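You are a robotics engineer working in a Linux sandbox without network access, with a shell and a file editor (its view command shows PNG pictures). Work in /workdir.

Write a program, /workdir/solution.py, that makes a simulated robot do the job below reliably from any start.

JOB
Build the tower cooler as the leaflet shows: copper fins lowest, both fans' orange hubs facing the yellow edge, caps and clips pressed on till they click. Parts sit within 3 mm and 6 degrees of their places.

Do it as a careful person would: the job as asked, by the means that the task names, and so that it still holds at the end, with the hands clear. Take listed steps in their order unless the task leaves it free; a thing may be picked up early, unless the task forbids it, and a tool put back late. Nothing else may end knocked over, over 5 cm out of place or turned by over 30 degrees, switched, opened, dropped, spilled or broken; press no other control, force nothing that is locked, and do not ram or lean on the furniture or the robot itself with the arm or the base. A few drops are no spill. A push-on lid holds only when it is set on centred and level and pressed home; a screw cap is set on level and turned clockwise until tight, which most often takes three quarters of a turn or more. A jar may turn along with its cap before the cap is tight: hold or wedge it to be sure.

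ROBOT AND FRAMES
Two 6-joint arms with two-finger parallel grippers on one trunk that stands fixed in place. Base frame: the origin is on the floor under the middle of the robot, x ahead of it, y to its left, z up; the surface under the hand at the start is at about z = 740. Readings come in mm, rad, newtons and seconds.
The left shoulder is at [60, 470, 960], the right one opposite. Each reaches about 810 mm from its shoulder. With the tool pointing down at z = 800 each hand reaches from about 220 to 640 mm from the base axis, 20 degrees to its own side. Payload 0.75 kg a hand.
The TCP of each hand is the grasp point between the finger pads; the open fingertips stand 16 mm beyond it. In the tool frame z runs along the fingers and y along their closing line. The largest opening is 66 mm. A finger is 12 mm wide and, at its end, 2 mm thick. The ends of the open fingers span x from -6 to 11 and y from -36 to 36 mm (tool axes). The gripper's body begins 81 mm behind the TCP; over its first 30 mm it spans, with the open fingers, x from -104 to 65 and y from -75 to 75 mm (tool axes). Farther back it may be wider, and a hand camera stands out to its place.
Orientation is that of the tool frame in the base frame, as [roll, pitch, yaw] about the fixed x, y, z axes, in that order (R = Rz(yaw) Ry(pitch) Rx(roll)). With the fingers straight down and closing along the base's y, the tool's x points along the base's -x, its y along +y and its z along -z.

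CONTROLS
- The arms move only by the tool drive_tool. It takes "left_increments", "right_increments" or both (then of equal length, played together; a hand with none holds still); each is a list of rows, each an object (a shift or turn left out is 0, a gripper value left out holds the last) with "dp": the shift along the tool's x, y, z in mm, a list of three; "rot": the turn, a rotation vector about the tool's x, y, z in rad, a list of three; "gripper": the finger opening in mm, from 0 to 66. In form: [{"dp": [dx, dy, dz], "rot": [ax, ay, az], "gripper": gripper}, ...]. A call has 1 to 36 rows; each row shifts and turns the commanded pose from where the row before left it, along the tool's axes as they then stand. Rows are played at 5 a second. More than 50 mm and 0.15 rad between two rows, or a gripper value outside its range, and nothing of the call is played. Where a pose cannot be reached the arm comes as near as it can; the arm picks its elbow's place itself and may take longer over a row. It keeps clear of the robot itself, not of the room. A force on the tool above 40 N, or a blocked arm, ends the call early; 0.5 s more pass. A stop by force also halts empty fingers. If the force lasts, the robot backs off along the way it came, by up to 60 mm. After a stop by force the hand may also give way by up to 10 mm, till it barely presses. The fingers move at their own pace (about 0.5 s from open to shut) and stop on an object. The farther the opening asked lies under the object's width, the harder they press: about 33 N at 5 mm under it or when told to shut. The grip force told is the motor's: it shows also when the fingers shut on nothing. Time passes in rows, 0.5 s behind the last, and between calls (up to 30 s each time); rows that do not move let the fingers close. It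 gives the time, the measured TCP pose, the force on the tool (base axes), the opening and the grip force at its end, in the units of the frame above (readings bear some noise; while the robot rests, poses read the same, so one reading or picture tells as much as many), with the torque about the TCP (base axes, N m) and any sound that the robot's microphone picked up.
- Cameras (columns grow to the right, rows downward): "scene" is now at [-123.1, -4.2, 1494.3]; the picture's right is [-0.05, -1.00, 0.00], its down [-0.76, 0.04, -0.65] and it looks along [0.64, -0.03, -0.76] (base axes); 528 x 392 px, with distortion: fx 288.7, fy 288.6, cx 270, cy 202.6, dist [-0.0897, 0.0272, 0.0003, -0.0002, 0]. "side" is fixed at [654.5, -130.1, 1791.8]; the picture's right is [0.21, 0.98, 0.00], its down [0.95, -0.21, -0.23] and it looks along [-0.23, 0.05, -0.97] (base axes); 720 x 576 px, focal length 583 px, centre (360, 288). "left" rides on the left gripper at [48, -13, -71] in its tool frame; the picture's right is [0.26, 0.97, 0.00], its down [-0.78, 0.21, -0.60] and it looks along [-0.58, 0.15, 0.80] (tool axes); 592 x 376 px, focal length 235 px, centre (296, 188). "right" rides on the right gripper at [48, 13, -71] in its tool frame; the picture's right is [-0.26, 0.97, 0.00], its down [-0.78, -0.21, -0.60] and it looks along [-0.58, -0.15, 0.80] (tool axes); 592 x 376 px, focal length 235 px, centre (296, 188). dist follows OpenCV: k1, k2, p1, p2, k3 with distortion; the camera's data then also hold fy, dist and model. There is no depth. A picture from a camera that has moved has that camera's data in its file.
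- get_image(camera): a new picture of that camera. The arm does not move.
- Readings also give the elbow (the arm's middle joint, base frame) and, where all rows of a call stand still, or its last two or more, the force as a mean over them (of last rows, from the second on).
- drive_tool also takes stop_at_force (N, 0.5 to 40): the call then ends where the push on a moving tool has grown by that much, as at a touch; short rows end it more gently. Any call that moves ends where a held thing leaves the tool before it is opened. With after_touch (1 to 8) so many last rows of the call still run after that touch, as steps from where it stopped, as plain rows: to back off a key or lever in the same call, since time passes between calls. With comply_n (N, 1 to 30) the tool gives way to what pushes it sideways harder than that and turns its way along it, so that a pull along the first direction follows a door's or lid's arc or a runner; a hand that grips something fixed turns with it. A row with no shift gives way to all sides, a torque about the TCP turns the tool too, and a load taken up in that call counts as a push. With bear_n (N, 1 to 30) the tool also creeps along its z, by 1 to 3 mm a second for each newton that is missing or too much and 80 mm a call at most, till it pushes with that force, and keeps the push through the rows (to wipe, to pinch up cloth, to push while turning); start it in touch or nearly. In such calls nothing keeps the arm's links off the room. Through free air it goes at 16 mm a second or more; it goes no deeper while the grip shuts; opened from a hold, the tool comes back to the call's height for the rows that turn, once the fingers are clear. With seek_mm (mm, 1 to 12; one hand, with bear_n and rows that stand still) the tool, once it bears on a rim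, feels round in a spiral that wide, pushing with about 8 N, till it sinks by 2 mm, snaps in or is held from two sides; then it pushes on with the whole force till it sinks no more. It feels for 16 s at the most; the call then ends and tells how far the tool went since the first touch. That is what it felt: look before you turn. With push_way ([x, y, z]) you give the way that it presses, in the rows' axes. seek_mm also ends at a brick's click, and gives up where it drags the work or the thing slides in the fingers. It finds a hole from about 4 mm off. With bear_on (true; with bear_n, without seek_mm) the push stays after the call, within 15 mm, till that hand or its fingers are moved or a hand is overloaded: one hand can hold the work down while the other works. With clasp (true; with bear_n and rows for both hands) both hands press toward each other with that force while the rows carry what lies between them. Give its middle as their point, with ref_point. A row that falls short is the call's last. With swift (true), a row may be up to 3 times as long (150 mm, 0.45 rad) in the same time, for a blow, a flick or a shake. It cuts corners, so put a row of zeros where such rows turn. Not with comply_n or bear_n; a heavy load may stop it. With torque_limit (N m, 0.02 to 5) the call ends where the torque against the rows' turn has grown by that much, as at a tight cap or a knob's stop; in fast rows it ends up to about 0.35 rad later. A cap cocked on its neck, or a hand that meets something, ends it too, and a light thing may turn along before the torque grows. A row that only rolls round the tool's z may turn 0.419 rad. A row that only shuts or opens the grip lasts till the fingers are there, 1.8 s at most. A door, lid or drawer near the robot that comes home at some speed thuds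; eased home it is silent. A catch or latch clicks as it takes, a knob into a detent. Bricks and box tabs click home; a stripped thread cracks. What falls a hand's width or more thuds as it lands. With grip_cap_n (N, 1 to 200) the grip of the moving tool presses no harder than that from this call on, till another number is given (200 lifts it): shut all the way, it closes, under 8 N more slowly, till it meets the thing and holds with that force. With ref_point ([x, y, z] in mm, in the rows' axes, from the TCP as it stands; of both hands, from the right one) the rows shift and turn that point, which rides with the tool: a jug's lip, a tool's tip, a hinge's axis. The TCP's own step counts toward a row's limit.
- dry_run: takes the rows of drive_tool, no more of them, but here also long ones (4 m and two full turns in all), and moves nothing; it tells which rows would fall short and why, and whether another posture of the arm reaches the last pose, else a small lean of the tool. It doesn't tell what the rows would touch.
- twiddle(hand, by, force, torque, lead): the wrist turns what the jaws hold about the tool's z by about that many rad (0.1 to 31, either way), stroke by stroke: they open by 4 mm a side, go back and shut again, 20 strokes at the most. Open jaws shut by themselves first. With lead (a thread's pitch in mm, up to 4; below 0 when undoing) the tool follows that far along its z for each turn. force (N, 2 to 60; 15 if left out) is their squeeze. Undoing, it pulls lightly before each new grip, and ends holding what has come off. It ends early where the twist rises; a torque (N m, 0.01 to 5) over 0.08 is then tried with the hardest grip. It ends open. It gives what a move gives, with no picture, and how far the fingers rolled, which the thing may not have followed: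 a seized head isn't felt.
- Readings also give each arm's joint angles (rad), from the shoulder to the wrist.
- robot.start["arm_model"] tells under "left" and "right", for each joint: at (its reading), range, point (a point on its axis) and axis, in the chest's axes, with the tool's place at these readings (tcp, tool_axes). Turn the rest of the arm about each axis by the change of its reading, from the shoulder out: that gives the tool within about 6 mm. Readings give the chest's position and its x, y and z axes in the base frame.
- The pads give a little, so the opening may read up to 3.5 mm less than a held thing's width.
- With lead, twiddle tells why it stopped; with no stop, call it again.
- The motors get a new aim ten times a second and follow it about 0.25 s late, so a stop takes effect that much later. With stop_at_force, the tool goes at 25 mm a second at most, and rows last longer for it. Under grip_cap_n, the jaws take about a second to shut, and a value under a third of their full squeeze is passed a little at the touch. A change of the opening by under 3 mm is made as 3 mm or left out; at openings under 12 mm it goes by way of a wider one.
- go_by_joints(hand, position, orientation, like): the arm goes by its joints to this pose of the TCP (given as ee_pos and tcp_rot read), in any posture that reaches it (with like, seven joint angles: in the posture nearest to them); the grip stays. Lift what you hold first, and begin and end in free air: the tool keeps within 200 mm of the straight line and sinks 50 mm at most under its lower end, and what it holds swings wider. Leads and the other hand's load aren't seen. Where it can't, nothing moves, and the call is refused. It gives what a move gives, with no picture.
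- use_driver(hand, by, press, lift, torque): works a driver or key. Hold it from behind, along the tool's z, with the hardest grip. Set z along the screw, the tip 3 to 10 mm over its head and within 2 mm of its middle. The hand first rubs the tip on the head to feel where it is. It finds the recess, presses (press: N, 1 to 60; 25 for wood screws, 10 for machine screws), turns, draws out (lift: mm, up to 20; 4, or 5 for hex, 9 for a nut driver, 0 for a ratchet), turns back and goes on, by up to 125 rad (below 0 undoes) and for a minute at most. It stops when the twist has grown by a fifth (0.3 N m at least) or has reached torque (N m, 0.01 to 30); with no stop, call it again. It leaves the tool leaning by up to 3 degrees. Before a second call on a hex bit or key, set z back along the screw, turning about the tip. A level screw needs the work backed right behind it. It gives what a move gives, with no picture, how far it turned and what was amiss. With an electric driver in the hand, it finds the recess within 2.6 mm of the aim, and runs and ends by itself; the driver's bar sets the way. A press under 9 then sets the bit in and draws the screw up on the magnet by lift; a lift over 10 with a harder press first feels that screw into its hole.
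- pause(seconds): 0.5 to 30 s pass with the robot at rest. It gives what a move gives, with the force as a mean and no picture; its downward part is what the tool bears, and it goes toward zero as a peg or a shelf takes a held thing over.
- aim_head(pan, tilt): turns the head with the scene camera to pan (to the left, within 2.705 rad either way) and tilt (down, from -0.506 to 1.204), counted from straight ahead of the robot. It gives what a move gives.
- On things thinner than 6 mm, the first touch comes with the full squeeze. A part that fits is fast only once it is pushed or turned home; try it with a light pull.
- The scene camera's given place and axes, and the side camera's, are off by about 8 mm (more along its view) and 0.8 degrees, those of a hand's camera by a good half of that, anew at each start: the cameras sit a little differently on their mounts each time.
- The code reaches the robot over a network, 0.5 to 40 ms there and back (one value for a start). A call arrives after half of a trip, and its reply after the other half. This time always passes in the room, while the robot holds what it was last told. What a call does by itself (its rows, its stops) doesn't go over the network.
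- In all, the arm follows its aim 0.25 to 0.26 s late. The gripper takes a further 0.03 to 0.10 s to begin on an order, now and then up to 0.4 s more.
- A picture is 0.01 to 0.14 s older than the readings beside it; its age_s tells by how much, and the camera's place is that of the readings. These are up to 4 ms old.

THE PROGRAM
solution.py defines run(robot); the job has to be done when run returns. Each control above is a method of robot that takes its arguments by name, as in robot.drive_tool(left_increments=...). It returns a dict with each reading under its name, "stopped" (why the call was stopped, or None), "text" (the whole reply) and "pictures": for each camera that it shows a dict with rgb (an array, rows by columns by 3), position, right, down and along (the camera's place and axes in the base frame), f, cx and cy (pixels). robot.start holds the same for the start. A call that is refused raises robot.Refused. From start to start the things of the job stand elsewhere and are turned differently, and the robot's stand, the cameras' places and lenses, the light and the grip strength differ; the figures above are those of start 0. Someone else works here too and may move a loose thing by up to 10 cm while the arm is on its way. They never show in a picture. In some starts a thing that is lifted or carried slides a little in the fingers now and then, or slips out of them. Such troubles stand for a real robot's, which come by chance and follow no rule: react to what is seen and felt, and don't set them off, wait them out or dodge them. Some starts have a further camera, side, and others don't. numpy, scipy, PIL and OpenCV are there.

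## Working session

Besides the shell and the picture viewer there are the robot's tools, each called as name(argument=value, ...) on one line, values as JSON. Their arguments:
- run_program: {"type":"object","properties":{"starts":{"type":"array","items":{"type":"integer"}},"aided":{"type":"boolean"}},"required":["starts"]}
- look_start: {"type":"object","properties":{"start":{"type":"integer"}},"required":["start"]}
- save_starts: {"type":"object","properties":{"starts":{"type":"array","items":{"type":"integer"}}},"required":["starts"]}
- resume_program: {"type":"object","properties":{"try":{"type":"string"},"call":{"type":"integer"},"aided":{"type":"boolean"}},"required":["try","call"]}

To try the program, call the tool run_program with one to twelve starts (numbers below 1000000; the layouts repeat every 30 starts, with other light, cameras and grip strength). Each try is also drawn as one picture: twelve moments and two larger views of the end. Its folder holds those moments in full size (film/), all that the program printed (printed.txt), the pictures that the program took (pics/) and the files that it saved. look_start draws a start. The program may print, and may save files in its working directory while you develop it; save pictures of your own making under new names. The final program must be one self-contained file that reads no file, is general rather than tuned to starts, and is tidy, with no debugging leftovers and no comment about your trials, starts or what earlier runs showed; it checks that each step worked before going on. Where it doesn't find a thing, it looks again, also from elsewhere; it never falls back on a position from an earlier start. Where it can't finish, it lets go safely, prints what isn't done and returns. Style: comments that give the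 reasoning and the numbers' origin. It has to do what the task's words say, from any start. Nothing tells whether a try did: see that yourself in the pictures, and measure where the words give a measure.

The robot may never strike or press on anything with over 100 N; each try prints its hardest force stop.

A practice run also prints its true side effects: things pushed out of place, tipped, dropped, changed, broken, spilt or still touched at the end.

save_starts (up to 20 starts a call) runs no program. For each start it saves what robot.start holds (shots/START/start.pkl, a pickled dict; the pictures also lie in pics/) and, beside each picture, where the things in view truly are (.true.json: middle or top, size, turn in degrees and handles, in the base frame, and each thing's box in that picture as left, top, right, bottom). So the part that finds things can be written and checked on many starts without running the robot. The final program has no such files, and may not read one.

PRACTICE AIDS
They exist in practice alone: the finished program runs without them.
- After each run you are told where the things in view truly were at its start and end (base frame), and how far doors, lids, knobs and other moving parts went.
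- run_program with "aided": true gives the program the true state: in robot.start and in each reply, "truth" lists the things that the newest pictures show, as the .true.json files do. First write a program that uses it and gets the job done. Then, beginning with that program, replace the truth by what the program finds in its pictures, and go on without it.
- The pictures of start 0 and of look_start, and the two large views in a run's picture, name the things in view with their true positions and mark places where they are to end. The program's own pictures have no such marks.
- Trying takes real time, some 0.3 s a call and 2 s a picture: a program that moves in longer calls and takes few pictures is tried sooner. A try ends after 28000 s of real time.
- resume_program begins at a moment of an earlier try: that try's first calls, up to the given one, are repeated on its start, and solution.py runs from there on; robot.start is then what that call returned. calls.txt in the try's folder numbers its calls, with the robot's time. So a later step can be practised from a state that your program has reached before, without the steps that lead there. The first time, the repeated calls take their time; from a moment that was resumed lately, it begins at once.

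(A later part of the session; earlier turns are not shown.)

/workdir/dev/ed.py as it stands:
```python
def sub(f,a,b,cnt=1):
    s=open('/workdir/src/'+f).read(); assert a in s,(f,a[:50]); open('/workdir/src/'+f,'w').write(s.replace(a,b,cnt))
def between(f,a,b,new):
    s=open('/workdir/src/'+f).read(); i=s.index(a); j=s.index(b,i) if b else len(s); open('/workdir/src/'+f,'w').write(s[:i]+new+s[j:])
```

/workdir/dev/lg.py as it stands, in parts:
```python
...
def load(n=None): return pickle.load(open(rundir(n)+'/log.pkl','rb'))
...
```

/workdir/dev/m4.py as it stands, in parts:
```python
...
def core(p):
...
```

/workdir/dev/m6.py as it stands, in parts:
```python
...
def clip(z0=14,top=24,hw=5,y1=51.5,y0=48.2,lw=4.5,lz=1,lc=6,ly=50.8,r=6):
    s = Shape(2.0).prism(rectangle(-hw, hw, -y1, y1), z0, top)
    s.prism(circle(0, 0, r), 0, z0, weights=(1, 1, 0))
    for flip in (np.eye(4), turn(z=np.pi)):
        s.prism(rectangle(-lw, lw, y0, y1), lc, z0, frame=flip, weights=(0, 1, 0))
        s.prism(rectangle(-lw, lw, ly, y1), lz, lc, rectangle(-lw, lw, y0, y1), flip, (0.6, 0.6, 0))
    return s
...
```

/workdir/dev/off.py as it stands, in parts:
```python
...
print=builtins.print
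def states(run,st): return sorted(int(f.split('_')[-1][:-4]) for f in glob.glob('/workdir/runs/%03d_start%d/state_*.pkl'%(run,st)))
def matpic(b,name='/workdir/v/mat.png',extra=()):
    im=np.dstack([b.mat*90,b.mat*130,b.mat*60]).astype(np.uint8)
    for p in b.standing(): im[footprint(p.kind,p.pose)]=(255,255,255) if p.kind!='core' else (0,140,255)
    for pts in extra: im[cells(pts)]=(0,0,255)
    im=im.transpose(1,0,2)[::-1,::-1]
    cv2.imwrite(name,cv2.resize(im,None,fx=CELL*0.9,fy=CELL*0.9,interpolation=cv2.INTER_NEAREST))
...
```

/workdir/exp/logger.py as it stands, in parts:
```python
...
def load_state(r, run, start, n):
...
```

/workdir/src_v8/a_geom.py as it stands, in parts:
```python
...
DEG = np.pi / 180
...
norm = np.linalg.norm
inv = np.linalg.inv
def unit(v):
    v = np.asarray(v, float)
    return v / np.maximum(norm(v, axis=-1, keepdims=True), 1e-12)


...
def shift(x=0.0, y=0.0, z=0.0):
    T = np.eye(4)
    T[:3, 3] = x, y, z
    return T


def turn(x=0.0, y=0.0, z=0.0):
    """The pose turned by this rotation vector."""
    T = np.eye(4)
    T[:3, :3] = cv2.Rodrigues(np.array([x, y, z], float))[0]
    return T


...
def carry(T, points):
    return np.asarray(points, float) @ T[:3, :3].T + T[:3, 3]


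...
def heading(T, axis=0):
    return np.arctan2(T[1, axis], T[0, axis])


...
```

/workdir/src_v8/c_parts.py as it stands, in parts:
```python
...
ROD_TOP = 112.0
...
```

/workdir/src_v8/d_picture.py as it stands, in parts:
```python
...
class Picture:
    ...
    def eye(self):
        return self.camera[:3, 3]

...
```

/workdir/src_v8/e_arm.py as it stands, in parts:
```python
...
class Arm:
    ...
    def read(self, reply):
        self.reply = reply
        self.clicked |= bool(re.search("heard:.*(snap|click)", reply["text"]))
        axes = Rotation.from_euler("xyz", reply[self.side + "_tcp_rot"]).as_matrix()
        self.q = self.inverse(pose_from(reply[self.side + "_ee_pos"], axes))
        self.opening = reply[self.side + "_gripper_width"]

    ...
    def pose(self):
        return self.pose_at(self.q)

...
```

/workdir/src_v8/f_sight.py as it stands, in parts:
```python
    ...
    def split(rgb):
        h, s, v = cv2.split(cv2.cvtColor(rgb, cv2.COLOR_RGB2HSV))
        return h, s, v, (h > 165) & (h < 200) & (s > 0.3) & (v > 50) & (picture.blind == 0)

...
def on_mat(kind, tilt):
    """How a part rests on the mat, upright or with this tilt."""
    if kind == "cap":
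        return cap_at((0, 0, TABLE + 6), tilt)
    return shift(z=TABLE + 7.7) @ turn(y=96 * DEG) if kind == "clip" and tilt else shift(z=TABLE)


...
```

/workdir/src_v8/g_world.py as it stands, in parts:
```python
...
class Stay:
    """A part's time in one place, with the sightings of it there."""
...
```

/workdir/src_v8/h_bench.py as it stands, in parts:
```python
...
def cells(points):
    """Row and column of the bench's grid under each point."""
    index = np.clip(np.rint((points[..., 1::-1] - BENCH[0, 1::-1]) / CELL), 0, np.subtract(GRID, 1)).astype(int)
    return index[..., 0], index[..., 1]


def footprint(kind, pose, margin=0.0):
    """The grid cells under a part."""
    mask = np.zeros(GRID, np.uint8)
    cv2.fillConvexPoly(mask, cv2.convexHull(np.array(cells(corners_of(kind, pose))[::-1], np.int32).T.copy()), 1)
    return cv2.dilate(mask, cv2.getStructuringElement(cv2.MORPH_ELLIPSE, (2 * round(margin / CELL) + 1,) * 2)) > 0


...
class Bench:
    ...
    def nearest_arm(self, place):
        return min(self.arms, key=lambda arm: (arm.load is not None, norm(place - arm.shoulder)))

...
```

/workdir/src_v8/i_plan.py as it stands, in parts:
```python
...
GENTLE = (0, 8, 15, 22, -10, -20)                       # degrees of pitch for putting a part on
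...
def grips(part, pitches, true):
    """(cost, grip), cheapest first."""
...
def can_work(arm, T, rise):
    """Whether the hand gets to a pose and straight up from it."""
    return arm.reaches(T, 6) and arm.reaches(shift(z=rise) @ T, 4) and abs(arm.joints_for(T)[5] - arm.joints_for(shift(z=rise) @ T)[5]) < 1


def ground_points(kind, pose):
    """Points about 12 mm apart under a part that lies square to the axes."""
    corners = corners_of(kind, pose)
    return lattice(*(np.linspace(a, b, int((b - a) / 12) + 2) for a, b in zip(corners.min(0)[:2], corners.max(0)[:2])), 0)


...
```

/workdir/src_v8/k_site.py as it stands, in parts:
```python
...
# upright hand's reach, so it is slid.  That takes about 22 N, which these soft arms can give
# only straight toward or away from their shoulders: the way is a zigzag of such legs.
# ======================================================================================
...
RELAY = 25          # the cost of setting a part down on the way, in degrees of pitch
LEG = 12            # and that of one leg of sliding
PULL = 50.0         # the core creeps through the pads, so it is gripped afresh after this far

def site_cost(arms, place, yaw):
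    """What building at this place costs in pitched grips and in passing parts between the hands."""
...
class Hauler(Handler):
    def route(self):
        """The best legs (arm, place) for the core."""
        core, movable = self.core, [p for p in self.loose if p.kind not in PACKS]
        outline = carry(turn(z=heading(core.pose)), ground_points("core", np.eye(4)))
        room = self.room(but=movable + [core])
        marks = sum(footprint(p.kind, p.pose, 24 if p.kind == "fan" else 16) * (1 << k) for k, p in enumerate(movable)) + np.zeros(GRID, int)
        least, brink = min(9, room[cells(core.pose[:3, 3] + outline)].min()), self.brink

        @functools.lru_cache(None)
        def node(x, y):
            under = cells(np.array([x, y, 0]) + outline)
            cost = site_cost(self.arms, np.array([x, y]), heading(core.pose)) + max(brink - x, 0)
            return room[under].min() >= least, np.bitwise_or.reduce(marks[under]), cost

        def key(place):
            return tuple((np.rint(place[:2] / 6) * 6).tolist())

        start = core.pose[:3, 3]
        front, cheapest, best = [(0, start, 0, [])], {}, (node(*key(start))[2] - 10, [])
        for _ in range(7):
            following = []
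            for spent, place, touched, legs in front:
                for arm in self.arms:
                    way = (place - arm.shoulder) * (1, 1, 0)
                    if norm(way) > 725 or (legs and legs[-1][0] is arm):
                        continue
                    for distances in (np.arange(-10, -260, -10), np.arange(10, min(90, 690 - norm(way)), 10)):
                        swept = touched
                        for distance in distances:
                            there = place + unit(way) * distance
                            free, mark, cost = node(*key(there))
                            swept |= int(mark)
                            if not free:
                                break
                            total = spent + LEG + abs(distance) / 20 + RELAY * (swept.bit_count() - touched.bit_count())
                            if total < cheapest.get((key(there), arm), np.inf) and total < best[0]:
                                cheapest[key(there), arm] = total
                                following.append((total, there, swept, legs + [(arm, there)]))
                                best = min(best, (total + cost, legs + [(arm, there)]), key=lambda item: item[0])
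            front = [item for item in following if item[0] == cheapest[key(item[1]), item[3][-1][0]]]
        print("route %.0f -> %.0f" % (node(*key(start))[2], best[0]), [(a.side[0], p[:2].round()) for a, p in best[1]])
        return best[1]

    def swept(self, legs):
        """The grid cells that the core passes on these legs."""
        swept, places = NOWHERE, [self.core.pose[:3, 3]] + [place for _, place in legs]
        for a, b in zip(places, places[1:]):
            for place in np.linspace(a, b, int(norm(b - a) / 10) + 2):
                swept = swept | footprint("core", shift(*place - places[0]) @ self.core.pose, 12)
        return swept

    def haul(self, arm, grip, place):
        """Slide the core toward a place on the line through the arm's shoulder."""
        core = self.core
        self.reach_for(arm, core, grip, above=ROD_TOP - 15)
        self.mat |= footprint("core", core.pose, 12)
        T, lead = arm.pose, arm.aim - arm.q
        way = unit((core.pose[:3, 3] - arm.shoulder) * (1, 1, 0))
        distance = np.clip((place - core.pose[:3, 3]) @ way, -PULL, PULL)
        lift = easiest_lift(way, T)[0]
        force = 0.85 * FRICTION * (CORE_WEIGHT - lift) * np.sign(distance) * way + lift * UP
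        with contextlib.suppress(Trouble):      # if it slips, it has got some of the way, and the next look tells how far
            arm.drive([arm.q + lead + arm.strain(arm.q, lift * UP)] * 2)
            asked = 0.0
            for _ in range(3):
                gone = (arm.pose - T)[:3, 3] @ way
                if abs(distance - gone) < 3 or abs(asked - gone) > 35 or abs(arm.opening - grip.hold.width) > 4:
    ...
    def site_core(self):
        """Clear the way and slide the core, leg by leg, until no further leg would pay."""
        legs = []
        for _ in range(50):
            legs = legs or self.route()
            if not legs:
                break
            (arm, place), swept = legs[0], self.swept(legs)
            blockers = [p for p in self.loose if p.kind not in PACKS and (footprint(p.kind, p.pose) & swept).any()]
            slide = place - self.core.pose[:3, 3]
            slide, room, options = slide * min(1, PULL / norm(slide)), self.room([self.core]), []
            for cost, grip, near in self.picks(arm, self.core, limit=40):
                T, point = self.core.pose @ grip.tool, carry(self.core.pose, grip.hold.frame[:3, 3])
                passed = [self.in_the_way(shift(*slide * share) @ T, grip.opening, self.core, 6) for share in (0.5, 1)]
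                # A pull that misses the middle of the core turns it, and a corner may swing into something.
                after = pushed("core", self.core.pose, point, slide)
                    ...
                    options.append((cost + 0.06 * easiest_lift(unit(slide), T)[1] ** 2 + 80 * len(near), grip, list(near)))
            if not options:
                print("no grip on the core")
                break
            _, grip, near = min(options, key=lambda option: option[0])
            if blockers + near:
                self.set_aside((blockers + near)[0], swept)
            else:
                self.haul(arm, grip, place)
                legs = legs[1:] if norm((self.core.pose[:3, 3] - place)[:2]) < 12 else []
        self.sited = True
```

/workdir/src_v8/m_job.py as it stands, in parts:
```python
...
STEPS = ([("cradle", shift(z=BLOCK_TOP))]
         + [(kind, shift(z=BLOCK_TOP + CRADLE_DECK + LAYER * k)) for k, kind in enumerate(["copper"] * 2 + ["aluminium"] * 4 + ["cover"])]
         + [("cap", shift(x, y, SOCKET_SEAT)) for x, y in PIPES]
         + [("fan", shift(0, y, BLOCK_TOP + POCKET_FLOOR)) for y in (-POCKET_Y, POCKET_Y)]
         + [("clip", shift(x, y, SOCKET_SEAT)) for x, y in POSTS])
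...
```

```bash
cd /workdir && grep -n "STEP 12" -A62 runs/053_start59/debug.txt | cut -c1-150 | grep -v vantage | head -90; cat dev/track.py; python dev/track.py 53 59 "cooler fan" 0 790 2>&1 | cut -c1-200 | tail -30
```

```text
324: 520   STEP 12 fan
325- 522    measure fan 0.86 186 [-0.23 -0.31  0.2   0.19 -0.09 -0.26] [0.86 0.78]
326- 524    measure fan 0.92 186 [-0.48 -0.52 -0.41 -0.09 -0.04 -0.09] [1.  0.6]
327- 528    pick fan right pitch 0 skew 0 miss [-0.45  0.77 -0.07] width 24.1 25 25.8
328- 530    load fan 0.94 166 [ 0.61  1.1   0.38  0.8  -0.27 -0.03]
332- 533    load fan 0.72 166 [-0.27 -0.9   0.66 -1.12  0.36 -0.01]
333- 533    LOAD fan 0.9 170 [-0.5  -1.01 -6.37 -0.71  0.9  -0.17]
334- 533    measure core 0.86 76 [-0.46 -0.2  -0.65  0.3   0.02  0.  ] [0.   0.14 0.83]
335- 540    hover h 2 miss [-0.6  0.5  2.6]
336- 541    sinks to 55.7: 57.7 [-0.29 -0.08  0.09 -0.4  -0.11] True
337- 548    hover h 2 miss [0.69 0.08 1.18]
338- 550    hop 12.9 [ -0.92 -35.73] [0.3, 0.5, 3.0]
339- 554    hover h 6 miss [-0.13 -0.3   5.91]
340- 557    hop 12.4 [ -1.25 -36.98] [-0.9, -1.6, 2.6]
341- 564    hover h 2 miss [ 0.33 -2.49  0.88]
342- 566    hop 11.8 [ -0.23 -36.45] [-1.5, -3.8, 2.5]
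343- 572    hover h 3 miss [ 0.08 -0.16  2.18]
344- 574    hop 11.6 [ -3.09 -35.93] [-2.2, -2.2, 5.3]
348- 577    load fan 0.92 169 [-2.12 -0.19  0.66 -0.1   0.92  0.17]
349- 577    measure core 0.76 457 [-0.84 -1.25  0.   -0.37  0.33 -0.08] [0.08 0.14 0.17]
350- 583    measure core 0.87 398 [-0.63 -0.13 -0.07  0.23 -0.46  0.18] [0.   1.   0.83]
351- 583    over_seat fan 0.49 330 3 [-1.04 -2.74 18.55 -1.65  0.59  0.01]
352- 586    measure core 0.89 440 [ 1.99  1.38  0.62 -0.2   0.16 -0.09] [0.   1.   0.83]
353- 586    over_seat fan 0.52 318 3 [ 0.39 -2.82 17.64 -1.67  0.57  0.27]
354- 589    measure core 0.87 417 [-1.9  -1.21 -0.29  0.23 -0.26  0.1 ] [0.   1.   0.83]
355- 589    over_seat fan 0.44 322 5 [-4.81 -2.65  9.18 -1.21 10.08 -0.49]
356- 595    examine fan [443.99 111.34 751.61] 6 [[(0.67, False), (0.82, True)], [(0.65, False)], []] 0.0
357- 601    examine fan [213.66  56.2  778.33] 0 [[(0.76, False), (0.76, True)], [(0.84, True)], [(0.66, True)]] -0.2
358- 605    examine fan [213.74  55.97 779.48] 0 [[(0.76, False), (0.76, True)], [(0.84, True)], [(0.66, True)], [(0.73, True)], [(0.89, True)]] -0.83
359- 608    measure fan 0.61 186 [-1.06  2.1  -0.6   0.04 -0.06 -0.11] [1.   0.42]
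360- 610    measure fan 0.75 186 [-0.17 -0.03  0.45 -0.06 -0.07 -0.08] [0.95 0.51]
361- 614    pick fan right pitch 0 skew 0 miss [ 0.56 -0.93  1.5 ] width 24.1 25 26.4
362- 616    load fan 0.67 165 [ 0.56  0.48 -0.39  0.31 -0.63 -0.49]
366- 618    load fan 0.94 165 [-0.12 -0.58  0.4  -0.42  0.73  0.13]
367- 618    measure core 0.85 111 [ 1.63  1.21 -0.11  0.04  0.21 -0.25] [0.   0.14 0.58]
368- 625    hover h 2 miss [-0.66 -0.63  2.64]
369- 626    sinks to 55.7: 56.0 [-0.24  0.04  0.07 -0.2   0.05] True
370- 633    hover h 2 miss [0.58 0.7  2.52]
371- 638    hop 9.8 [ -0.32 -35.23] [-2.2, -1.7, -0.4]
372- 645    hop 0.9 [ -0.41 -34.87] [1.3, 1.0, 2.0]
373- 646    load fan 0.93 165 [ 0.04  0.06  0.04  0.03 -0.06  0.01]
374- 651    measure core 0.85 383 [-1.92 -1.55 -0.09 -0.09 -0.06  0.3 ] [0.   1.   0.67]
375- 651    over_seat fan 0.8 276 0 [-0.06 -0.84 -0.19  0.19 -0.41 -0.26]
376- 651    near [-0.06 -0.84 -0.19  0.19 -0.41 -0.26]
377- 651   STEP 13 fan
378- 654    measure fan 0.89 186 [-0.13 -0.21 -0.04  0.11 -0.15 -0.03] [0.82 0.78]
379- 656    measure fan 0.87 186 [-0.19 -0.55 -0.43 -0.12  0.04  0.04] [1.   0.57]
380- 660    pick fan right pitch 0 skew 0 miss [-1.32  0.49  0.15] width 24.1 25 25.7
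381- 662    load fan 0.89 164 [-0.17 -0.03  0.52 -0.01  0.32 -0.09]
385- 665    load fan 0.84 164 [-0.03 -0.07  0.07 -0.05  0.05 -0.02]
386- 665    measure core 0.76 273 [2.06 2.2  1.43 0.01 0.04 0.02] [0.   0.14 0.5 ]
import pickle,sys,numpy as np
run,st,name=int(sys.argv[1]),int(sys.argv[2]),sys.argv[3]; lo,hi=int(sys.argv[4]),int(sys.argv[5])
L=pickle.load(open('/workdir/runs/%03d_start%d/log.pkl'%(run,st),'rb')); prev=set()
for e in L:
    t=e['out'].get('truth')
    if not t: continue
    s=[(tuple(int(v) for v in x['centre']),round(x['yaw']),round(x['tilt'])) for x in t if name in x['name']]
    new=[x for x in s if not any(max(abs(a-b) for a,b in zip(x[0],y[0]))<3 and abs(x[2]-y[2])<5 for y in prev)]
    prev|=set(new)
    if new and lo<=e['n']<=hi: print(e['n'],e['name'][:5],new)
578 drive [((218, 58, 780), -157, 90)]
615 drive [((217, 55, 799), 53, 91)]
617 drive [((328, -22, 902), -46, 89)]
619 drive [((307, 2, 898), 53, 90)]
620 drive [((305, 4, 893), 14, 90)]
622 drive [((303, 6, 889), -41, 90)]
624 drive [((305, 4, 886), 60, 90)]
626 drive [((304, 5, 873), -47, 90)]
627 drive [((305, 6, 846), -94, 90)]
628 drive [((304, 3, 838), 49, 91)]
631 drive [((307, 5, 836), -155, 90)]
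632 drive [((306, 4, 832), -50, 90)]
636 drive [((308, 5, 829), -85, 90)]
639 drive [((308, 3, 826), 44, 90)]
641 drive [((308, 3, 822), -104, 90)]
644 drive [((308, 3, 818), 14, 90)]
661 drive [((520, -271, 800), 73, 0)]
663 drive [((387, -13, 923), -91, 0)]
664 drive [((378, -6, 900), -98, 0)]
667 drive [((382, -6, 893), -98, 0)]
670 drive [((382, -6, 887), -98, 0)]
671 drive [((382, -7, 884), -98, 0)]
672 drive [((382, -8, 874), -98, 0)]
673 drive [((383, -7, 850), -98, 0)]
674 drive [((381, -8, 842), -98, 0)]
676 drive [((380, -7, 836), -98, 1)]
678 drive [((380, -7, 831), -98, 0)]
681 drive [((378, -7, 824), -98, 0)]
683 drive [((379, -7, 827), -98, 0)]
686 drive [((378, -7, 818), -98, 1)]
```

```bash
cd /workdir && cat dev/sites.py; cat dev/off.py; grep -n "def strain" -B2 -A14 src/e_arm.py
```

```text
import sys; sys.path.insert(0,'/workdir/dev')
from off import *
for run,sts in ((51,range(10)),(48,[17]+list(range(20,30)))):
  for st in sts:
    b=load_state(None,run,st,states(run,st)[0]); e=load_state(None,run,st,states(run,st)[-1]); print(st,'brink',b.brink,b.core.pose[:2,3].round(),'was',e.core.pose[:2,3].round(),end=' '); b.route()
"""offline helpers: from off import *"""
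import sys,os,glob,time,pickle,traceback,builtins
os.chdir('/tmp')
for f in sorted(glob.glob('/workdir/src/[a-y]_*.py'))+['/workdir/exp/logger.py']: exec(compile(open(f).read(),f,'exec'))
print=builtins.print
def states(run,st): return sorted(int(f.split('_')[-1][:-4]) for f in glob.glob('/workdir/runs/%03d_start%d/state_*.pkl'%(run,st)))
def matpic(b,name='/workdir/v/mat.png',extra=()):
    im=np.dstack([b.mat*90,b.mat*130,b.mat*60]).astype(np.uint8)
    for p in b.standing(): im[footprint(p.kind,p.pose)]=(255,255,255) if p.kind!='core' else (0,140,255)
    for pts in extra: im[cells(pts)]=(0,0,255)
    im=im.transpose(1,0,2)[::-1,::-1]
    cv2.imwrite(name,cv2.resize(im,None,fx=CELL*0.9,fy=CELL*0.9,interpolation=cv2.INTER_NEAREST))
def getpic(run,st,n,b):
    """the Picture of call n, with the arm's state set"""
    L=pickle.load(open('/workdir/runs/%03d_start%d/log.pkl'%(run,st),'rb')); e=L[n-1]; side=e['kw']['camera']; arm=b.arms[side=='right']
    d=dict(e['out']['pictures'][side]); d['rgb']=cv2.imdecode(np.frombuffer(d['rgb'],np.uint8),1)
    arm.opening=next(f['out'][side+'_gripper_width'] for f in L[n-1::-1] if side+'_gripper_width' in f['out'])
    class R:
        def get_image(s,camera): return {'pictures':{side:d}}
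    arm.robot=R(); return arm,arm.look(),e['out'].get('truth')
def overlay(pic,items,k=2):
    im=cv2.resize(np.ascontiguousarray(pic.rgb[:,:,::-1]),None,fx=k,fy=k,interpolation=cv2.INTER_CUBIC)
    for (shape,pose),col in zip(items,[(0,255,255),(0,255,0),(255,0,255),(255,255,0)]*3):
        e=pic.edges_of(shape,pose,whole=True)
        for p in (pic.project(carry(pose,e[:,:3]))+0.5)*k: cv2.circle(im,(int(p[0]),int(p[1])),1,col,-1)
    return im
126-        return shift(*-unit(w[:2]) * max(excess, 0.0)) @ T
127-
128:    def strain(self, q, force):
129-        """How far the joints' aims must lead for the fingertips to exert this force."""
130-        frames = self.chain(q)
131-        tips = carry(frames[-1], TIP)
132-        return np.array([np.cross(tips - T[:3, 3], force) @ T[:3, k] for T, k in zip(frames, JOINT_AXES)]) / STIFFNESS
133-
134-    # ---- motion
135-    def drive(self, aims, grip=None, delay=0, **options):
136-        """Send joint aims as rows, and a new opening after `delay` of them.  A call that ends early
137-        or falls short leaves the aim unknown."""
138-        T, rows, firsts = self.chain(self.aim)[-1], [], []
139-        for q in aims:
140-            firsts.append(len(rows))
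141-            goal, excess = self.chain(q)[-1], np.inf
142-            while excess > 1:
```

```bash
cd /workdir && cat dev/show.py; python - <<'E'
import pickle,json
L=pickle.load(open('/workdir/runs/053_start59/log.pkl','rb'))
print([ (e['n'],e['kw']['camera']) for e in L if e['name']=='get_image' and (594<e['n']<690 or e['n']>770)])
t=[x for e in L[600:606] for x in e['out'].get('truth') or () if 'fan' in x['name'] and 'cooler' in x['name']]
print(t[0]); print(t[-1])
E
grep -n "fan" src/c_parts.py src/f_sight.py src/g_world.py src/h_bench.py | cut -c1-190
```

```text
import sys; sys.path.insert(0,'/workdir/dev')
from off import *
run,st=int(sys.argv[1]),int(sys.argv[2]); ns=[int(a) for a in sys.argv[3:]]
L=pickle.load(open('/workdir/runs/%03d_start%d/log.pkl'%(run,st),'rb'))
ims=[]
for n in ns:
    e=next(e for e in L if e['n']>=n and e['name']=='get_image')
    d=list(e['out']['pictures'].values())[0]; im=cv2.imdecode(np.frombuffer(d['rgb'],np.uint8),1)[:,:,::-1].copy()
    cv2.putText(im,str(e['n']),(5,20),0,0.6,(0,255,255),2); ims.append(im)
ims+=[ims[0]*0]*(len(ims)%2)
cv2.imwrite('/workdir/v/a.png',np.vstack([np.hstack(ims[i:i+2]) for i in range(0,len(ims),2)]))
[(595, 'left'), (597, 'left'), (599, 'left'), (601, 'left'), (603, 'left'), (605, 'left'), (608, 'right'), (610, 'right'), (616, 'right'), (618, 'right'), (646, 'right'), (651, 'left'), (654, 'right'), (656, 'right'), (662, 'right'), (665, 'right'), (687, 'right'), (779, 'right'), (781, 'right'), (783, 'scene')]
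{'name': 'cooler fan', 'centre': [523.0, -271.0, 780.0], 'size': [80.0, 25.0, 80.0], 'yaw': 73.0, 'tilt': 0, 'foot_top_z': [740.0, 820.0]}
{'name': 'cooler fan', 'centre': [218.0, 58.0, 780.0], 'size': [80.0, 25.0, 80.0], 'yaw': -157.0, 'tilt': 90, 'foot_top_z': [740.0, 820.0]}
src/c_parts.py:57:def fan_shape():
src/c_parts.py:58:    """From above only the short edges tell where a fan is along its length, so they count more."""
src/c_parts.py:69:        s.line(*carry(flip, [(-5, 51.5, 24), (5, 51.5, 24)]), flip[:3, 1], UP, weight=3)     # as with a fan
src/c_parts.py:83:          "cover": plate_shape(4.0), "fan": fan_shape(), "clip": clip_shape(), "cap": cap_shape()}
src/f_sight.py:45:    "fan": [("frame", True, np.vstack([lattice((-35, -18, 0, 18, 35), (-8, 8), 78), lattice((-35, 35), (-8, 8), (4, 14, 66))])),
src/f_sight.py:53:         "fan": (shift(z=TABLE), np.pi), "clip": (shift(z=TABLE + 10) @ turn(y=96 * DEG), 2 * np.pi)}
src/f_sight.py:56:TUMBLES = {"fan": [(turn(x=90 * DEG), np.pi / 2), LEANING[0]], "clip": [(np.eye(4), np.pi), (turn(y=np.pi), np.pi)],
src/f_sight.py:62:         "cover": (0.75, 0.8), "fan": (0.65, 0.7), "clip": (0.64, 0.82)}
src/f_sight.py:236:    """Positive if this fan's orange hub is on its -y face, negative if on the other; 0 if the
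src/g_world.py:5:COUNTS = {"core": 1, "cradle": 1, "cover": 1, "copper": 2, "aluminium": 4, "fan": 2, "clip": 2, "cap": 4}
src/g_world.py:15:        self.hub = hub_vote(picture, fit.pose, screens) if kind == "fan" else 0.0
src/g_world.py:72:        """It takes two or three sightings to be sure of a part, and a sight of a fan's face."""
src/g_world.py:73:        return self.evidence < 0.6 or (self.kind == "fan" and abs(self.hub) < 0.3 and not self.awkward)
src/g_world.py:93:            if self.kind == "fan":      # it is the same on each of its edges
src/g_world.py:175:    sure = [s for s in sightings if s.kind not in ("fan", "cap", "clip")]
src/h_bench.py:37:            if part.kind != "cover" or kind == "fan":
src/h_bench.py:38:                taken |= footprint(part.kind, part.pose, 20 if kind == "fan" and part.kind in PACKS else 0)
src/h_bench.py:74:        under = footprint(part.kind, part.pose, 12 if part.kind == "fan" else 8)
src/h_bench.py:118:        if part.kind == "fan" and k and not part.awkward:       # its faces show best at the wide picture's ends
```

```bash
cd /workdir && python - <<'E'
import pickle,cv2,numpy as np
L=pickle.load(open('/workdir/runs/053_start59/log.pkl','rb'))
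ims=[]
for n in (601,603,605,651,779,781):
    e=L[n-1]; d=list(e['out']['pictures'].values())[0]; im=cv2.imdecode(np.frombuffer(d['rgb'],np.uint8),1)[:,:,::-1].copy()
    im=cv2.resize(im[68:308,176:416],None,fx=2,fy=2,interpolation=cv2.INTER_CUBIC)
    im=np.clip(255*(im/255.)**0.6,0,255).astype(np.uint8)
    cv2.putText(im,str(n),(5,20),0,0.6,(0,255,255),2); ims.append(im)
cv2.imwrite('v/a.png',np.vstack([np.hstack(ims[:3]),np.hstack(ims[3:])]))
E
sed -n 57,66p src/c_parts.py; sed -n 233,247p src/f_sight.py; sed -n 1,110p src/g_world.py | cut -c1-200
```

```text
def fan_shape():
    """From above only the short edges tell where a fan is along its length, so they count more."""
    s = Shape().prism(rectangle(-40, 40, -40, 40, 4), -12.5, 12.5, frame=FAN_FACE, weights=(1, 3, 1))
    for face in (FAN_FACE, FAN_FACE @ turn(y=np.pi)):
        s.mark(circle(0, 0, 38, 40), 12.5, face, 0.5)
    return s.mark(circle(0, 0, 13, 24), 12.5, FAN_FACE)


def clip_shape():
    s = Shape(2.0).prism(rectangle(-5, 5, -51.5, 51.5), 14.7, 24)


def hub_vote(picture, pose, screens):
    """Positive if this fan's orange hub is on its -y face, negative if on the other; 0 if the
    picture cannot tell."""
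    eye = carry(inv(pose), picture.eye) - (0, 0, 40)
    side = np.sign(eye[1])
    facing = (abs(eye[1]) - 12.5) / norm(eye)
    points = carry(pose, lattice((-5, 0, 5), 12 * side, (35, 40, 45)))
    pixels = picture.project(points)
    hidden = any(shape.hides(carry(inv(T), picture.eye), carry(inv(T), points)).any() for shape, T in screens)
    if facing < 0.15 or hidden or not picture.shows(pixels).all():
        return 0.0
    orange = picture.at(colours(picture)["copper"], pixels).mean()
    return -side * facing * (2 * orange - 0.5)
# ======================================================================================
# The bench: where the parts lie.  The same sightings teach the arms' errors, because a part
# that lies still has to appear in one place, level, from every posture of both arms.
# ======================================================================================
COUNTS = {"core": 1, "cradle": 1, "cover": 1, "copper": 2, "aluminium": 4, "fan": 2, "clip": 2, "cap": 4}
ERROR_SPREAD = np.array([0.012, 0.012, 0.012, 0.035, 0.03, 0.07, 6, 3, 4, 1, 1, 1, 0.005, 0.005, 0.005])
READING_SPREAD = np.array([0.4, 0.4, 0.4, 0.004, 0.004, 0.004])     # what these errors leave unexplained
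HALF_TURN = turn(z=np.pi)


class Sighting:
    def __init__(self, picture, kind, fit, screens=()):
        self.arm, self.q, self.kind, self.share, self.merit = picture.arm, picture.q, kind, fit.share, fit.merit
        self.seen = inv(picture.camera) @ fit.pose
        self.hub = hub_vote(picture, fit.pose, screens) if kind == "fan" else 0.0
        self.misfit = 0.0       # against the other sightings of the part: the sum of six squared deviations
        # Blur makes a part look a little larger or smaller, so its distance is less sure than the fit says.
        along = np.r_[carry(inv(fit.pose), picture.eye), 0, 0, 0] * 0.012
        self.variance = inv(fit.info + np.diag([1e-4] * 3 + [1.0] * 3)) + np.outer(along, along)

    @property
    def pose(self):
        return self.arm.pose_at(self.q) @ self.arm.mount @ self.seen

    def turn_like(self, pose):
        """All but the core look the same after half a turn, and a cap after any."""
        if self.kind == "cap":
            self.seen = self.seen @ turn(z=heading(pose) - heading(self.pose))
        elif self.kind != "core" and self.pose[:3, 0] @ pose[:3, 0] < 0:
            flip = np.array([-1, -1, 1, -1, -1, 1])
            self.seen, self.hub, self.variance = self.seen @ HALF_TURN, -self.hub, self.variance * np.outer(flip, flip)

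    def linearise(self, pose):
        """The miss against this pose, and its change with each of the arm's errors."""
        frames = [shift(*self.arm.errors[6:9]) @ T for T in self.arm.chain(self.q + self.arm.errors[:6])]
        here = frames[-1] @ step(self.arm.errors[9:]) @ self.arm.mount @ self.seen
        axes = np.array([T[:3, k] for T, k in zip(frames, JOINT_AXES)] + list(frames[-1][:3, :3].T))
        pivots = np.array([T[:3, 3] for T in frames[:6] + frames[-1:] * 3])
        turns = np.c_[np.cross(axes, here[:3, 3] - pivots), axes]
        shifts = np.c_[np.vstack([np.eye(3), axes[6:]]), np.zeros((6, 3))]
        twists = np.vstack([turns[:6], shifts, turns[6:]])
        return offset(pose, here), (twists.reshape(-1, 3) @ pose[:3, :3]).reshape(-1, 6).T


class Stay:
    """A part's time in one place, with the sightings of it there."""

    def __init__(self, kind, pose, sightings=()):
        self.kind, self.pose, self.sightings = kind, pose, list(sightings)
        self.rest = shift(z=TABLE + 3) if kind == "cap" else RESTS[kind][0]     # a pose with its height and tilt
        self.flat = kind not in ("cap", "clip")     # whether those are sure, as it lies on the mat or on its pegs
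        self.failed = []                            # the hand's poses, in its frame, that did not take it

    def lay(self, pose, flat, rest=None):
        self.pose, self.rest, self.flat, self.failed = pose, pose if rest is None else rest, flat, []

    def resting(self):
        """The pose, put back to the known height and tilt; one picture tells those too poorly."""
        pose = self.pose @ turn(*np.cross(self.rest[2, :3], self.pose[2, :3]))
        return shift(z=self.rest[2, 3] - pose[2, 3]) @ pose

    @property
    def evidence(self):
        return sum(s.share - 0.55 for s in self.sightings)

    @property
    def hub(self):
        return sum(s.hub for s in self.sightings)

    @property
    def doubtful(self):
        """It takes two or three sightings to be sure of a part, and a sight of a fan's face."""
        return self.evidence < 0.6 or (self.kind == "fan" and abs(self.hub) < 0.3 and not self.awkward)

    @property
    def sunken(self):
        """Whether it would reach deeper into the bench than a picture errs."""
        return corners_of(self.kind, self.pose)[:, 2].min() < TABLE - 7

    @property
    def awkward(self):
        """Whether it lies so that no grip suits it."""
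        return self.kind != "cap" and (lean(self.pose) > 120 * DEG if self.kind == "clip" else lean(self.pose) > 40 * DEG)

    def settle(self):
        """Round the pose off to the way that the part must be lying."""
        if self.hub < 0:
            self.pose = self.pose @ HALF_TURN
        above = self.pose[2, 3] - TABLE
        if self.kind == "cap" and above < 12.5:       # on the mat, or on something 8 mm thick
            self.pose = level(self.pose, TABLE + 8 * (above > 3.8))
        elif self.kind != "cap" and not self.flat:
            if self.kind == "fan":      # it is the same on each of its edges
                self.pose = max((self.pose @ FAN_FACE @ turn(z=k * np.pi / 2) @ inv(FAN_FACE) for k in range(4)), key=lambda pose: pose[2, 2])
            rests = [on_mat(self.kind, tilt_of(self.pose))] + [lie.rest for lie in lies_of(self.kind) if self.kind != "clip"]
            rests = [rest for rest in rests if (np.abs(self.pose[2] - rest[2]) < (0.05, 0.04, 0.12, 3.5)).all()]
            self.lay(self.pose, bool(rests), *rests[:1])
            self.pose = self.resting()

    def rest_error(self):
        """How far the pose is from lying as expected, in deviations, and the derivative."""
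        up = self.pose[2, :3]
        tilt = 0.003 if self.flat or self.kind == "cap" else 0.07 if self.kind == "clip" else 0.3
        spread = np.array([tilt, tilt, tilt, 1.0 if self.flat else 10.0])
        J = np.zeros((4, 6))
        J[:3, 3:], J[3, :3] = np.cross(np.eye(3), up), up
        return (self.pose[2] - self.rest[2]) / spread, J / spread[:, None]


def adjust(arms, stays, rounds=4):
```

View /workdir/v/a.png

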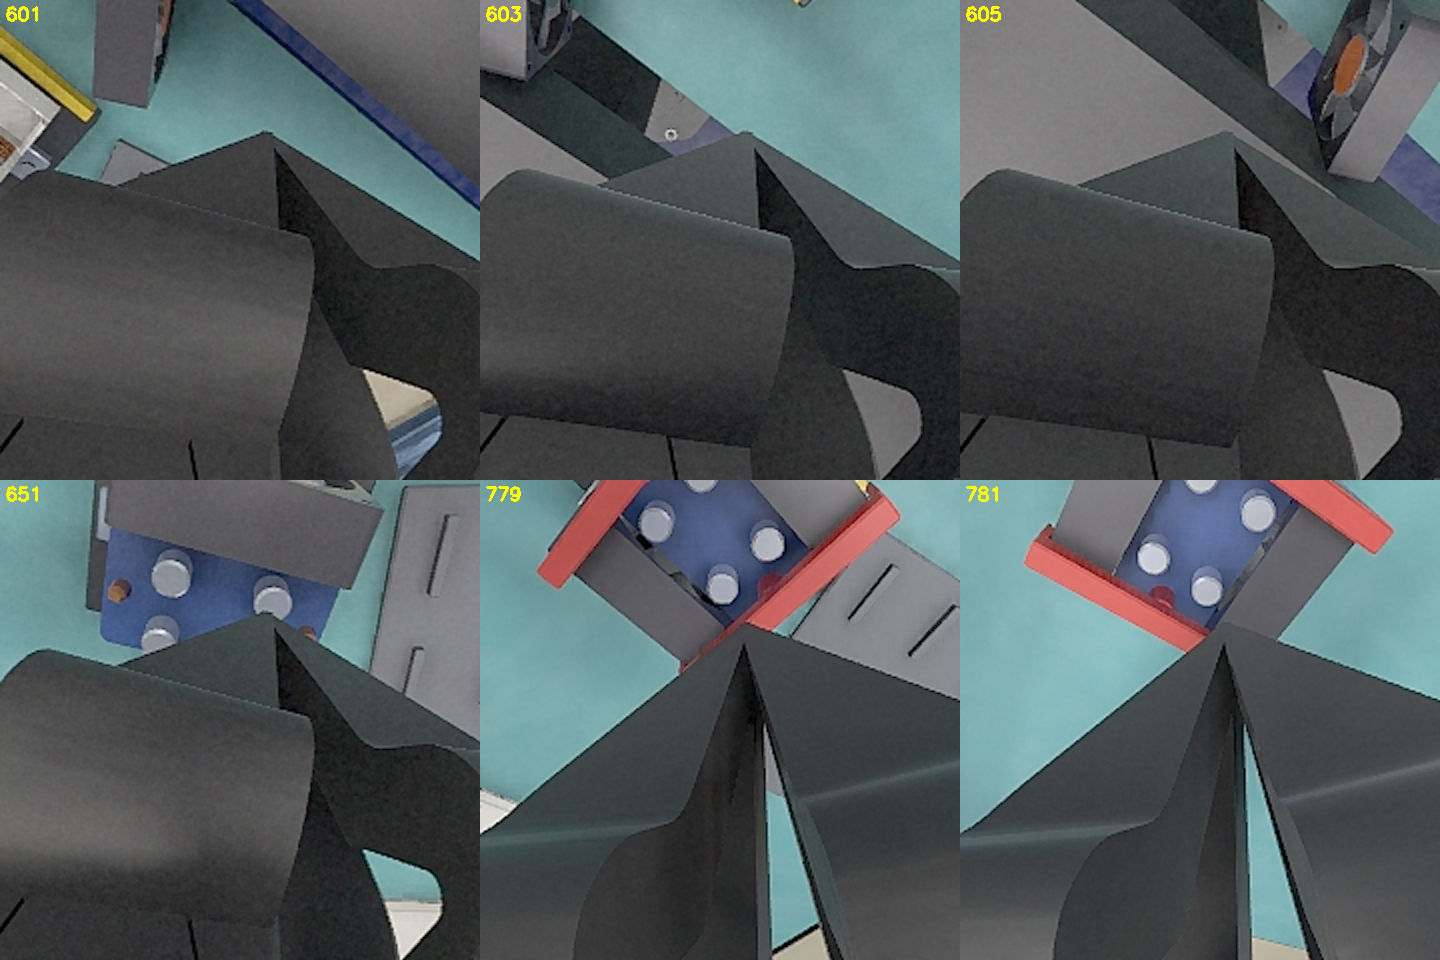

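```bash
cd /workdir
cat > dev/sites2.py <<'E'
import sys; sys.path.insert(0,'/workdir/dev')
from off import *
import io,contextlib
def unreachable(b,place):
    T=shift(*(place-b.core.pose[:3,3])*(1,1,0))@b.core.pose; keep=b.core.pose,b.loose; b.core.pose=T; b.loose=[]; bad=[]
    for k in (0,7,8,9,10,11,12,13,14,15):
        kind,seat=STEPS[k]; part=Stay(kind,on_mat(kind,0)); turns={"fan":(0,),"cap":range(0,360,30)}.get(kind,(0,180)); rise=ROD_TOP-seat[2,3]+22
        ok=any(can_work(a,T@seat@turn(z=t*DEG)@inv(g.held),rise) for _,g in grips(part,GENTLE,True) if not g.skew and not (kind=='cap' and 0) for a in b.arms for t in turns)
        if not ok: bad.append(k)
    b.core.pose,b.loose=keep; return bad
rng=np.random.default_rng(int(sys.argv[1])); moved=int(sys.argv[2])
runs={}
for d in sorted(glob.glob('/workdir/runs/0[45]*_start*')):
    run,st=int(d.split('/')[-1][:3]),int(d.split('start')[-1])
    if run>=48 and states(run,st) and states(run,st)[0]<90: runs[st]=run
nbad=n=0
for st,run in sorted(runs.items()):
    b=load_state(None,run,st,states(run,st)[0])
    if moved:
        room=b.room([b.core]); old=b.core.pose; b.mat|=footprint('core',old,12)
        for _ in range(200):
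            a=rng.uniform(0,6.3); T=shift(*rng.uniform(50,100)*np.array([np.cos(a),np.sin(a)]))@old@turn(z=rng.uniform(-.3,.3))
            if room[cells(ground_points('core',np.eye(4))@T[:3,:3].T+T[:3,3])].min()>=4: b.core.pose=T; break
        else: continue
    t=time.process_time()
    with contextlib.redirect_stdout(io.StringIO()): legs=b.route()
    t=time.process_time()-t
    end=legs[-1][1] if legs else b.core.pose[:3,3]; bad=unreachable(b,end); n+=1; nbad+=bool(bad)
    if bad or len(sys.argv)>3 or t>8 or np.hypot(end[0]-350,end[1])>70: print(st,b.core.pose[:2,3].round(),'%.1fs'%t,[(l[0].side[0],*l[1][:2].round().astype(int).tolist()) for l in legs],'cost %.0f'%site_cost(b.arms,end,heading(b.core.pose)),'BAD' if bad else '',bad or '')
print(nbad,'of',n)
E
(timeout 550 python dev/sites2.py 0 0 > /tmp/s0.txt 2>&1 &) ; timeout 550 python dev/sites2.py 1 1 > /tmp/s1.txt 2>&1; sleep 5; cut -c1-200 /tmp/s0.txt | tail -30; cut -c1-200 /tmp/s1.txt | tail -30
```

```text
1 [597. -40.] 0.0s [('r', 480, -134)] cost 200  
3 [586.  40.] 0.0s [('l', 525, 90)] cost 969 BAD [12]
25 [574. 132.] 0.0s [('l', 558, 143)] cost 684 BAD [15]
55 [575. 133.] 0.0s [('l', 567, 138)] cost 740 BAD [15]
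3 of 40
1 [615.  20.] 0.0s [] cost 2400 BAD [0, 7, 8, 9, 10, 11, 12, 13, 14, 15]
3 [606.  90.] 0.0s [] cost 2400 BAD [0, 7, 8, 9, 10, 12, 13, 14, 15]
7 [ 556. -108.] 0.0s [('r', 491, -155)] cost 200  
17 [491. 117.] 0.0s [] cost 246  
22 [628.  12.] 0.0s [] cost 2400 BAD [0, 7, 8, 9, 10, 11, 12, 13, 14, 15]
25 [574.  76.] 0.0s [('l', 486, 143)] cost 203  
27 [567.  79.] 0.0s [] cost 2400 BAD [10, 13, 14]
44 [ 465. -128.] 0.3s [] cost 200  
47 [518. 131.] 0.0s [] cost 305  
52 [592.  43.] 0.0s [] cost 2400 BAD [0, 7, 8, 9, 10, 11, 12, 13, 14, 15]
55 [597.  70.] 0.0s [('l', 485, 154)] cost 200  
57 [620.  55.] 0.0s [] cost 2400 BAD [0, 7, 8, 9, 10, 11, 12, 13, 14, 15]
6 of 40
```

```bash
cd /workdir && grep -h "route\|hauled\|no grip" runs/051_start3/debug.txt runs/048_start25/debug.txt runs/051_start1/debug.txt | cut -c1-160; python - <<'E'
import sys; sys.path.insert(0,'/workdir/dev')
from off import *
ims=[]
for run,st in ((51,3),(53,55),(51,1),(53,57)):
    b=load_state(None,run,st,states(run,st)[0]); matpic(b); im=cv2.imread('/workdir/v/mat.png'); cv2.putText(im,str(st),(5,25),0,0.8,(0,255,255),2); ims.append(im); print(st,[a.shoulder for a in b.arms],b.brink, heading(b.core.pose)/DEG)
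im=np.vstack([np.hstack(ims[:2]),np.hstack(ims[2:])]); cv2.imwrite('/workdir/v/a.png',cv2.resize(im,None,fx=0.6,fy=0.6,interpolation=cv2.INTER_AREA))
E
```

```text
  55 route 2400 -> 1000 [('l', array([525.,  90.]))]
  66 route 2400 -> 975 [('l', array([525.,  90.]))]
  79    hauled -50 [-37.  34.   0.] lift 8 width 39.8
  82 route 2400 -> 449 [('l', array([513.,  98.]))]
  95    hauled -50 [-37.  35.   0.] lift 8 width 39.8
  98 route 690 -> 680 []
  58 route 1139 -> 697 [('l', array([558., 143.]))]
  73 route 2400 -> 243 [('l', array([481., 158.]))]
 103    hauled -50 [-40.  29.   0.] lift 13 width 39.8
 106 route 721 -> 216 [('l', array([488., 154.]))]
 119    hauled -50 [-40.  28.   0.] lift 13 width 39.8
 122 route 524 -> 214 [('l', array([484., 156.]))]
 134    hauled -30 [-24.  17.   0.] lift 13 width 39.8
 137 route 200 -> 190 []
  55 route 2400 -> 294 [('r', array([ 480., -134.]))]
 121    hauled -50 [-41. -29.   0.] lift 8 width 40.0
 124 route 2400 -> 217 [('r', array([ 486., -131.]))]
 136    hauled -50 [-41. -28.   0.] lift 9 width 40.0
 139 route 981 -> 215 [('r', array([ 485., -134.]))]
 152    hauled -50 [-40. -29.   0.] lift 9 width 40.0
 155 route 252 -> 213 [('r', array([ 483., -138.]))]
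 167    hauled -20 [-15. -12.   0.] lift 9 width 40.0
 170 route 200 -> 190 []
3 [array([ 60., 470., 960.]), array([  60., -470.,  960.])] 380.0 95.97161281445315
55 [array([ 60., 470., 960.]), array([  60., -470.,  960.])] 384.0 -35.948441055681656
1 [array([ 60., 470., 960.]), array([  60., -470.,  960.])] 380.0 175.0679388620224
57 [array([ 60., 470., 960.]), array([  60., -470.,  960.])] 384.0 -179.52565000743942
```

View /workdir/v/a.png

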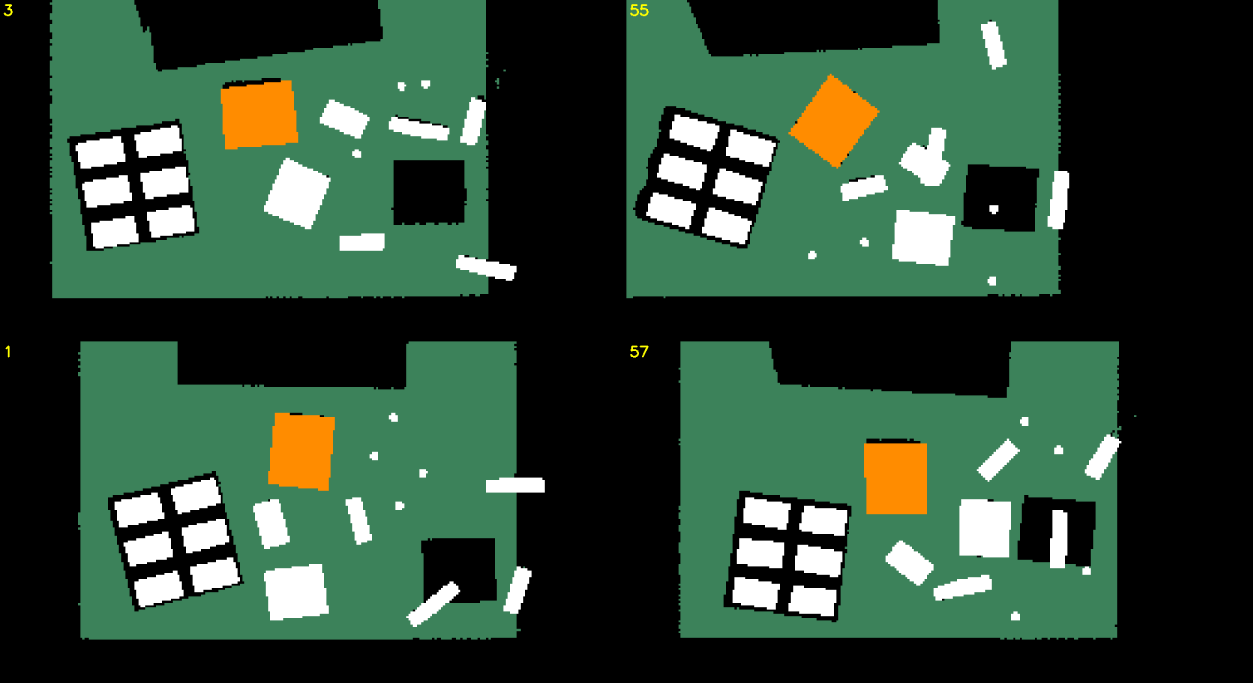

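```bash
cd /workdir && python - <<'E'
exec(open('/workdir/dev/ed.py').read())
sub('k_site.py','''# only straight toward or away from their shoulders: the way is a zigzag of such legs.''','''# only about toward or away from their shoulders: the way is a zigzag of such legs.''')
sub('k_site.py','''LEG = 12            # and that of one leg of sliding
''','''LEGS = {0: 12, 250: 45, -250: 45}       # and that of a leg, by how far its line passes the shoulder; 250 mm bend the arm by 40 mm
''')
between('k_site.py','''        start = core.pose[:3, 3]
''','''        print("route''','''        start = core.pose[:3, 3]
        farthest = max(725, norm((start - self.nearest_arm(start).shoulder)[:2]) + 1)      # where a steep grip still reaches
        front, cheapest, best = [(0, start, 0, [])], {}, (node(*key(start))[2] - 10, [])
        while front:
            following = []
            for (spent, place, touched, legs), arm, lever in itertools.product(front, self.arms, LEGS):
                out = (place - arm.shoulder) * (1, 1, 0)
                if not 2 * abs(lever) < norm(out) < farthest:
                    continue
                way = carry(turn(z=np.arcsin(lever / norm(out))), unit(out))
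                for distances in (np.arange(-10, -260, -10), np.arange(10, min(90, 690 - norm(out)), 10)):
                    swept = touched
                    for distance in distances:
                        there = place + way * distance
                        free, mark, cost = node(*key(there))
                        swept |= int(mark)
                        if not free:
                            break
                        total = spent + LEGS[lever] + abs(distance) / (10 if lever else 20) + RELAY * (swept.bit_count() - touched.bit_count())
                        if total < cheapest.get(key(there), np.inf) and total < best[0]:
                            cheapest[key(there)] = total
                            following.append((total, there, swept, legs + [(arm, there, way)]))
                            best = min(best, (total + cost, following[-1][3]), key=lambda item: item[0])
            front = [item for item in following if item[0] == cheapest[key(item[1])]]
''')
sub('k_site.py','''"""The best legs (arm, place) for the core."""''','''"""The best legs (arm, place, the line's direction) for the core."""''')
sub('k_site.py','for a, p in best[1]','for a, p, _ in best[1]')
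sub('k_site.py','[place for _, place in legs]','[leg[1] for leg in legs]')
sub('k_site.py','''    def haul(self, arm, grip, place):
        """Slide the core toward a place on the line through the arm's shoulder."""''','''    def haul(self, arm, grip, place, way):
        """Slide the core toward a place, forth or back along this direction."""''')
sub('k_site.py','''        way = unit((core.pose[:3, 3] - arm.shoulder) * (1, 1, 0))
''','')
sub('k_site.py','(arm, place), swept = legs[0]','(arm, place, way), swept = legs[0]')
sub('k_site.py','self.haul(arm, grip, place)','self.haul(arm, grip, place, way)')
E
cat dev/ed.py; grep -n "print(\"route" src/k_site.py
(timeout 570 python dev/sites2.py 0 0 v > /tmp/s0.txt 2>&1 &) ; timeout 570 python dev/sites2.py 1 1 > /tmp/s1.txt 2>&1; sleep 5; cut -c1-200 /tmp/s0.txt | tail -42; cut -c1-200 /tmp/s1.txt | tail -30
```

```text
def sub(f,a,b,cnt=1):
    s=open('/workdir/src/'+f).read(); assert a in s,(f,a[:50]); open('/workdir/src/'+f,'w').write(s.replace(a,b,cnt))
def between(f,a,b,new):
    s=open('/workdir/src/'+f).read(); i=s.index(a); j=s.index(b,i) if b else len(s); open('/workdir/src/'+f,'w').write(s[:i]+new+s[j:])
76:        print("route %.0f -> %.0f" % (node(*key(start))[2], best[0]), [(a.side[0], p[:2].round()) for a, p, _ in best[1]])
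25 [574.  76.] 1.7s [('l', 486, 143)] cost 203  
44 [ 465. -128.] 1.3s [] cost 200  
55 [597.  70.] 1.7s [('l', 485, 154)] cost 200  
0 of 40
```

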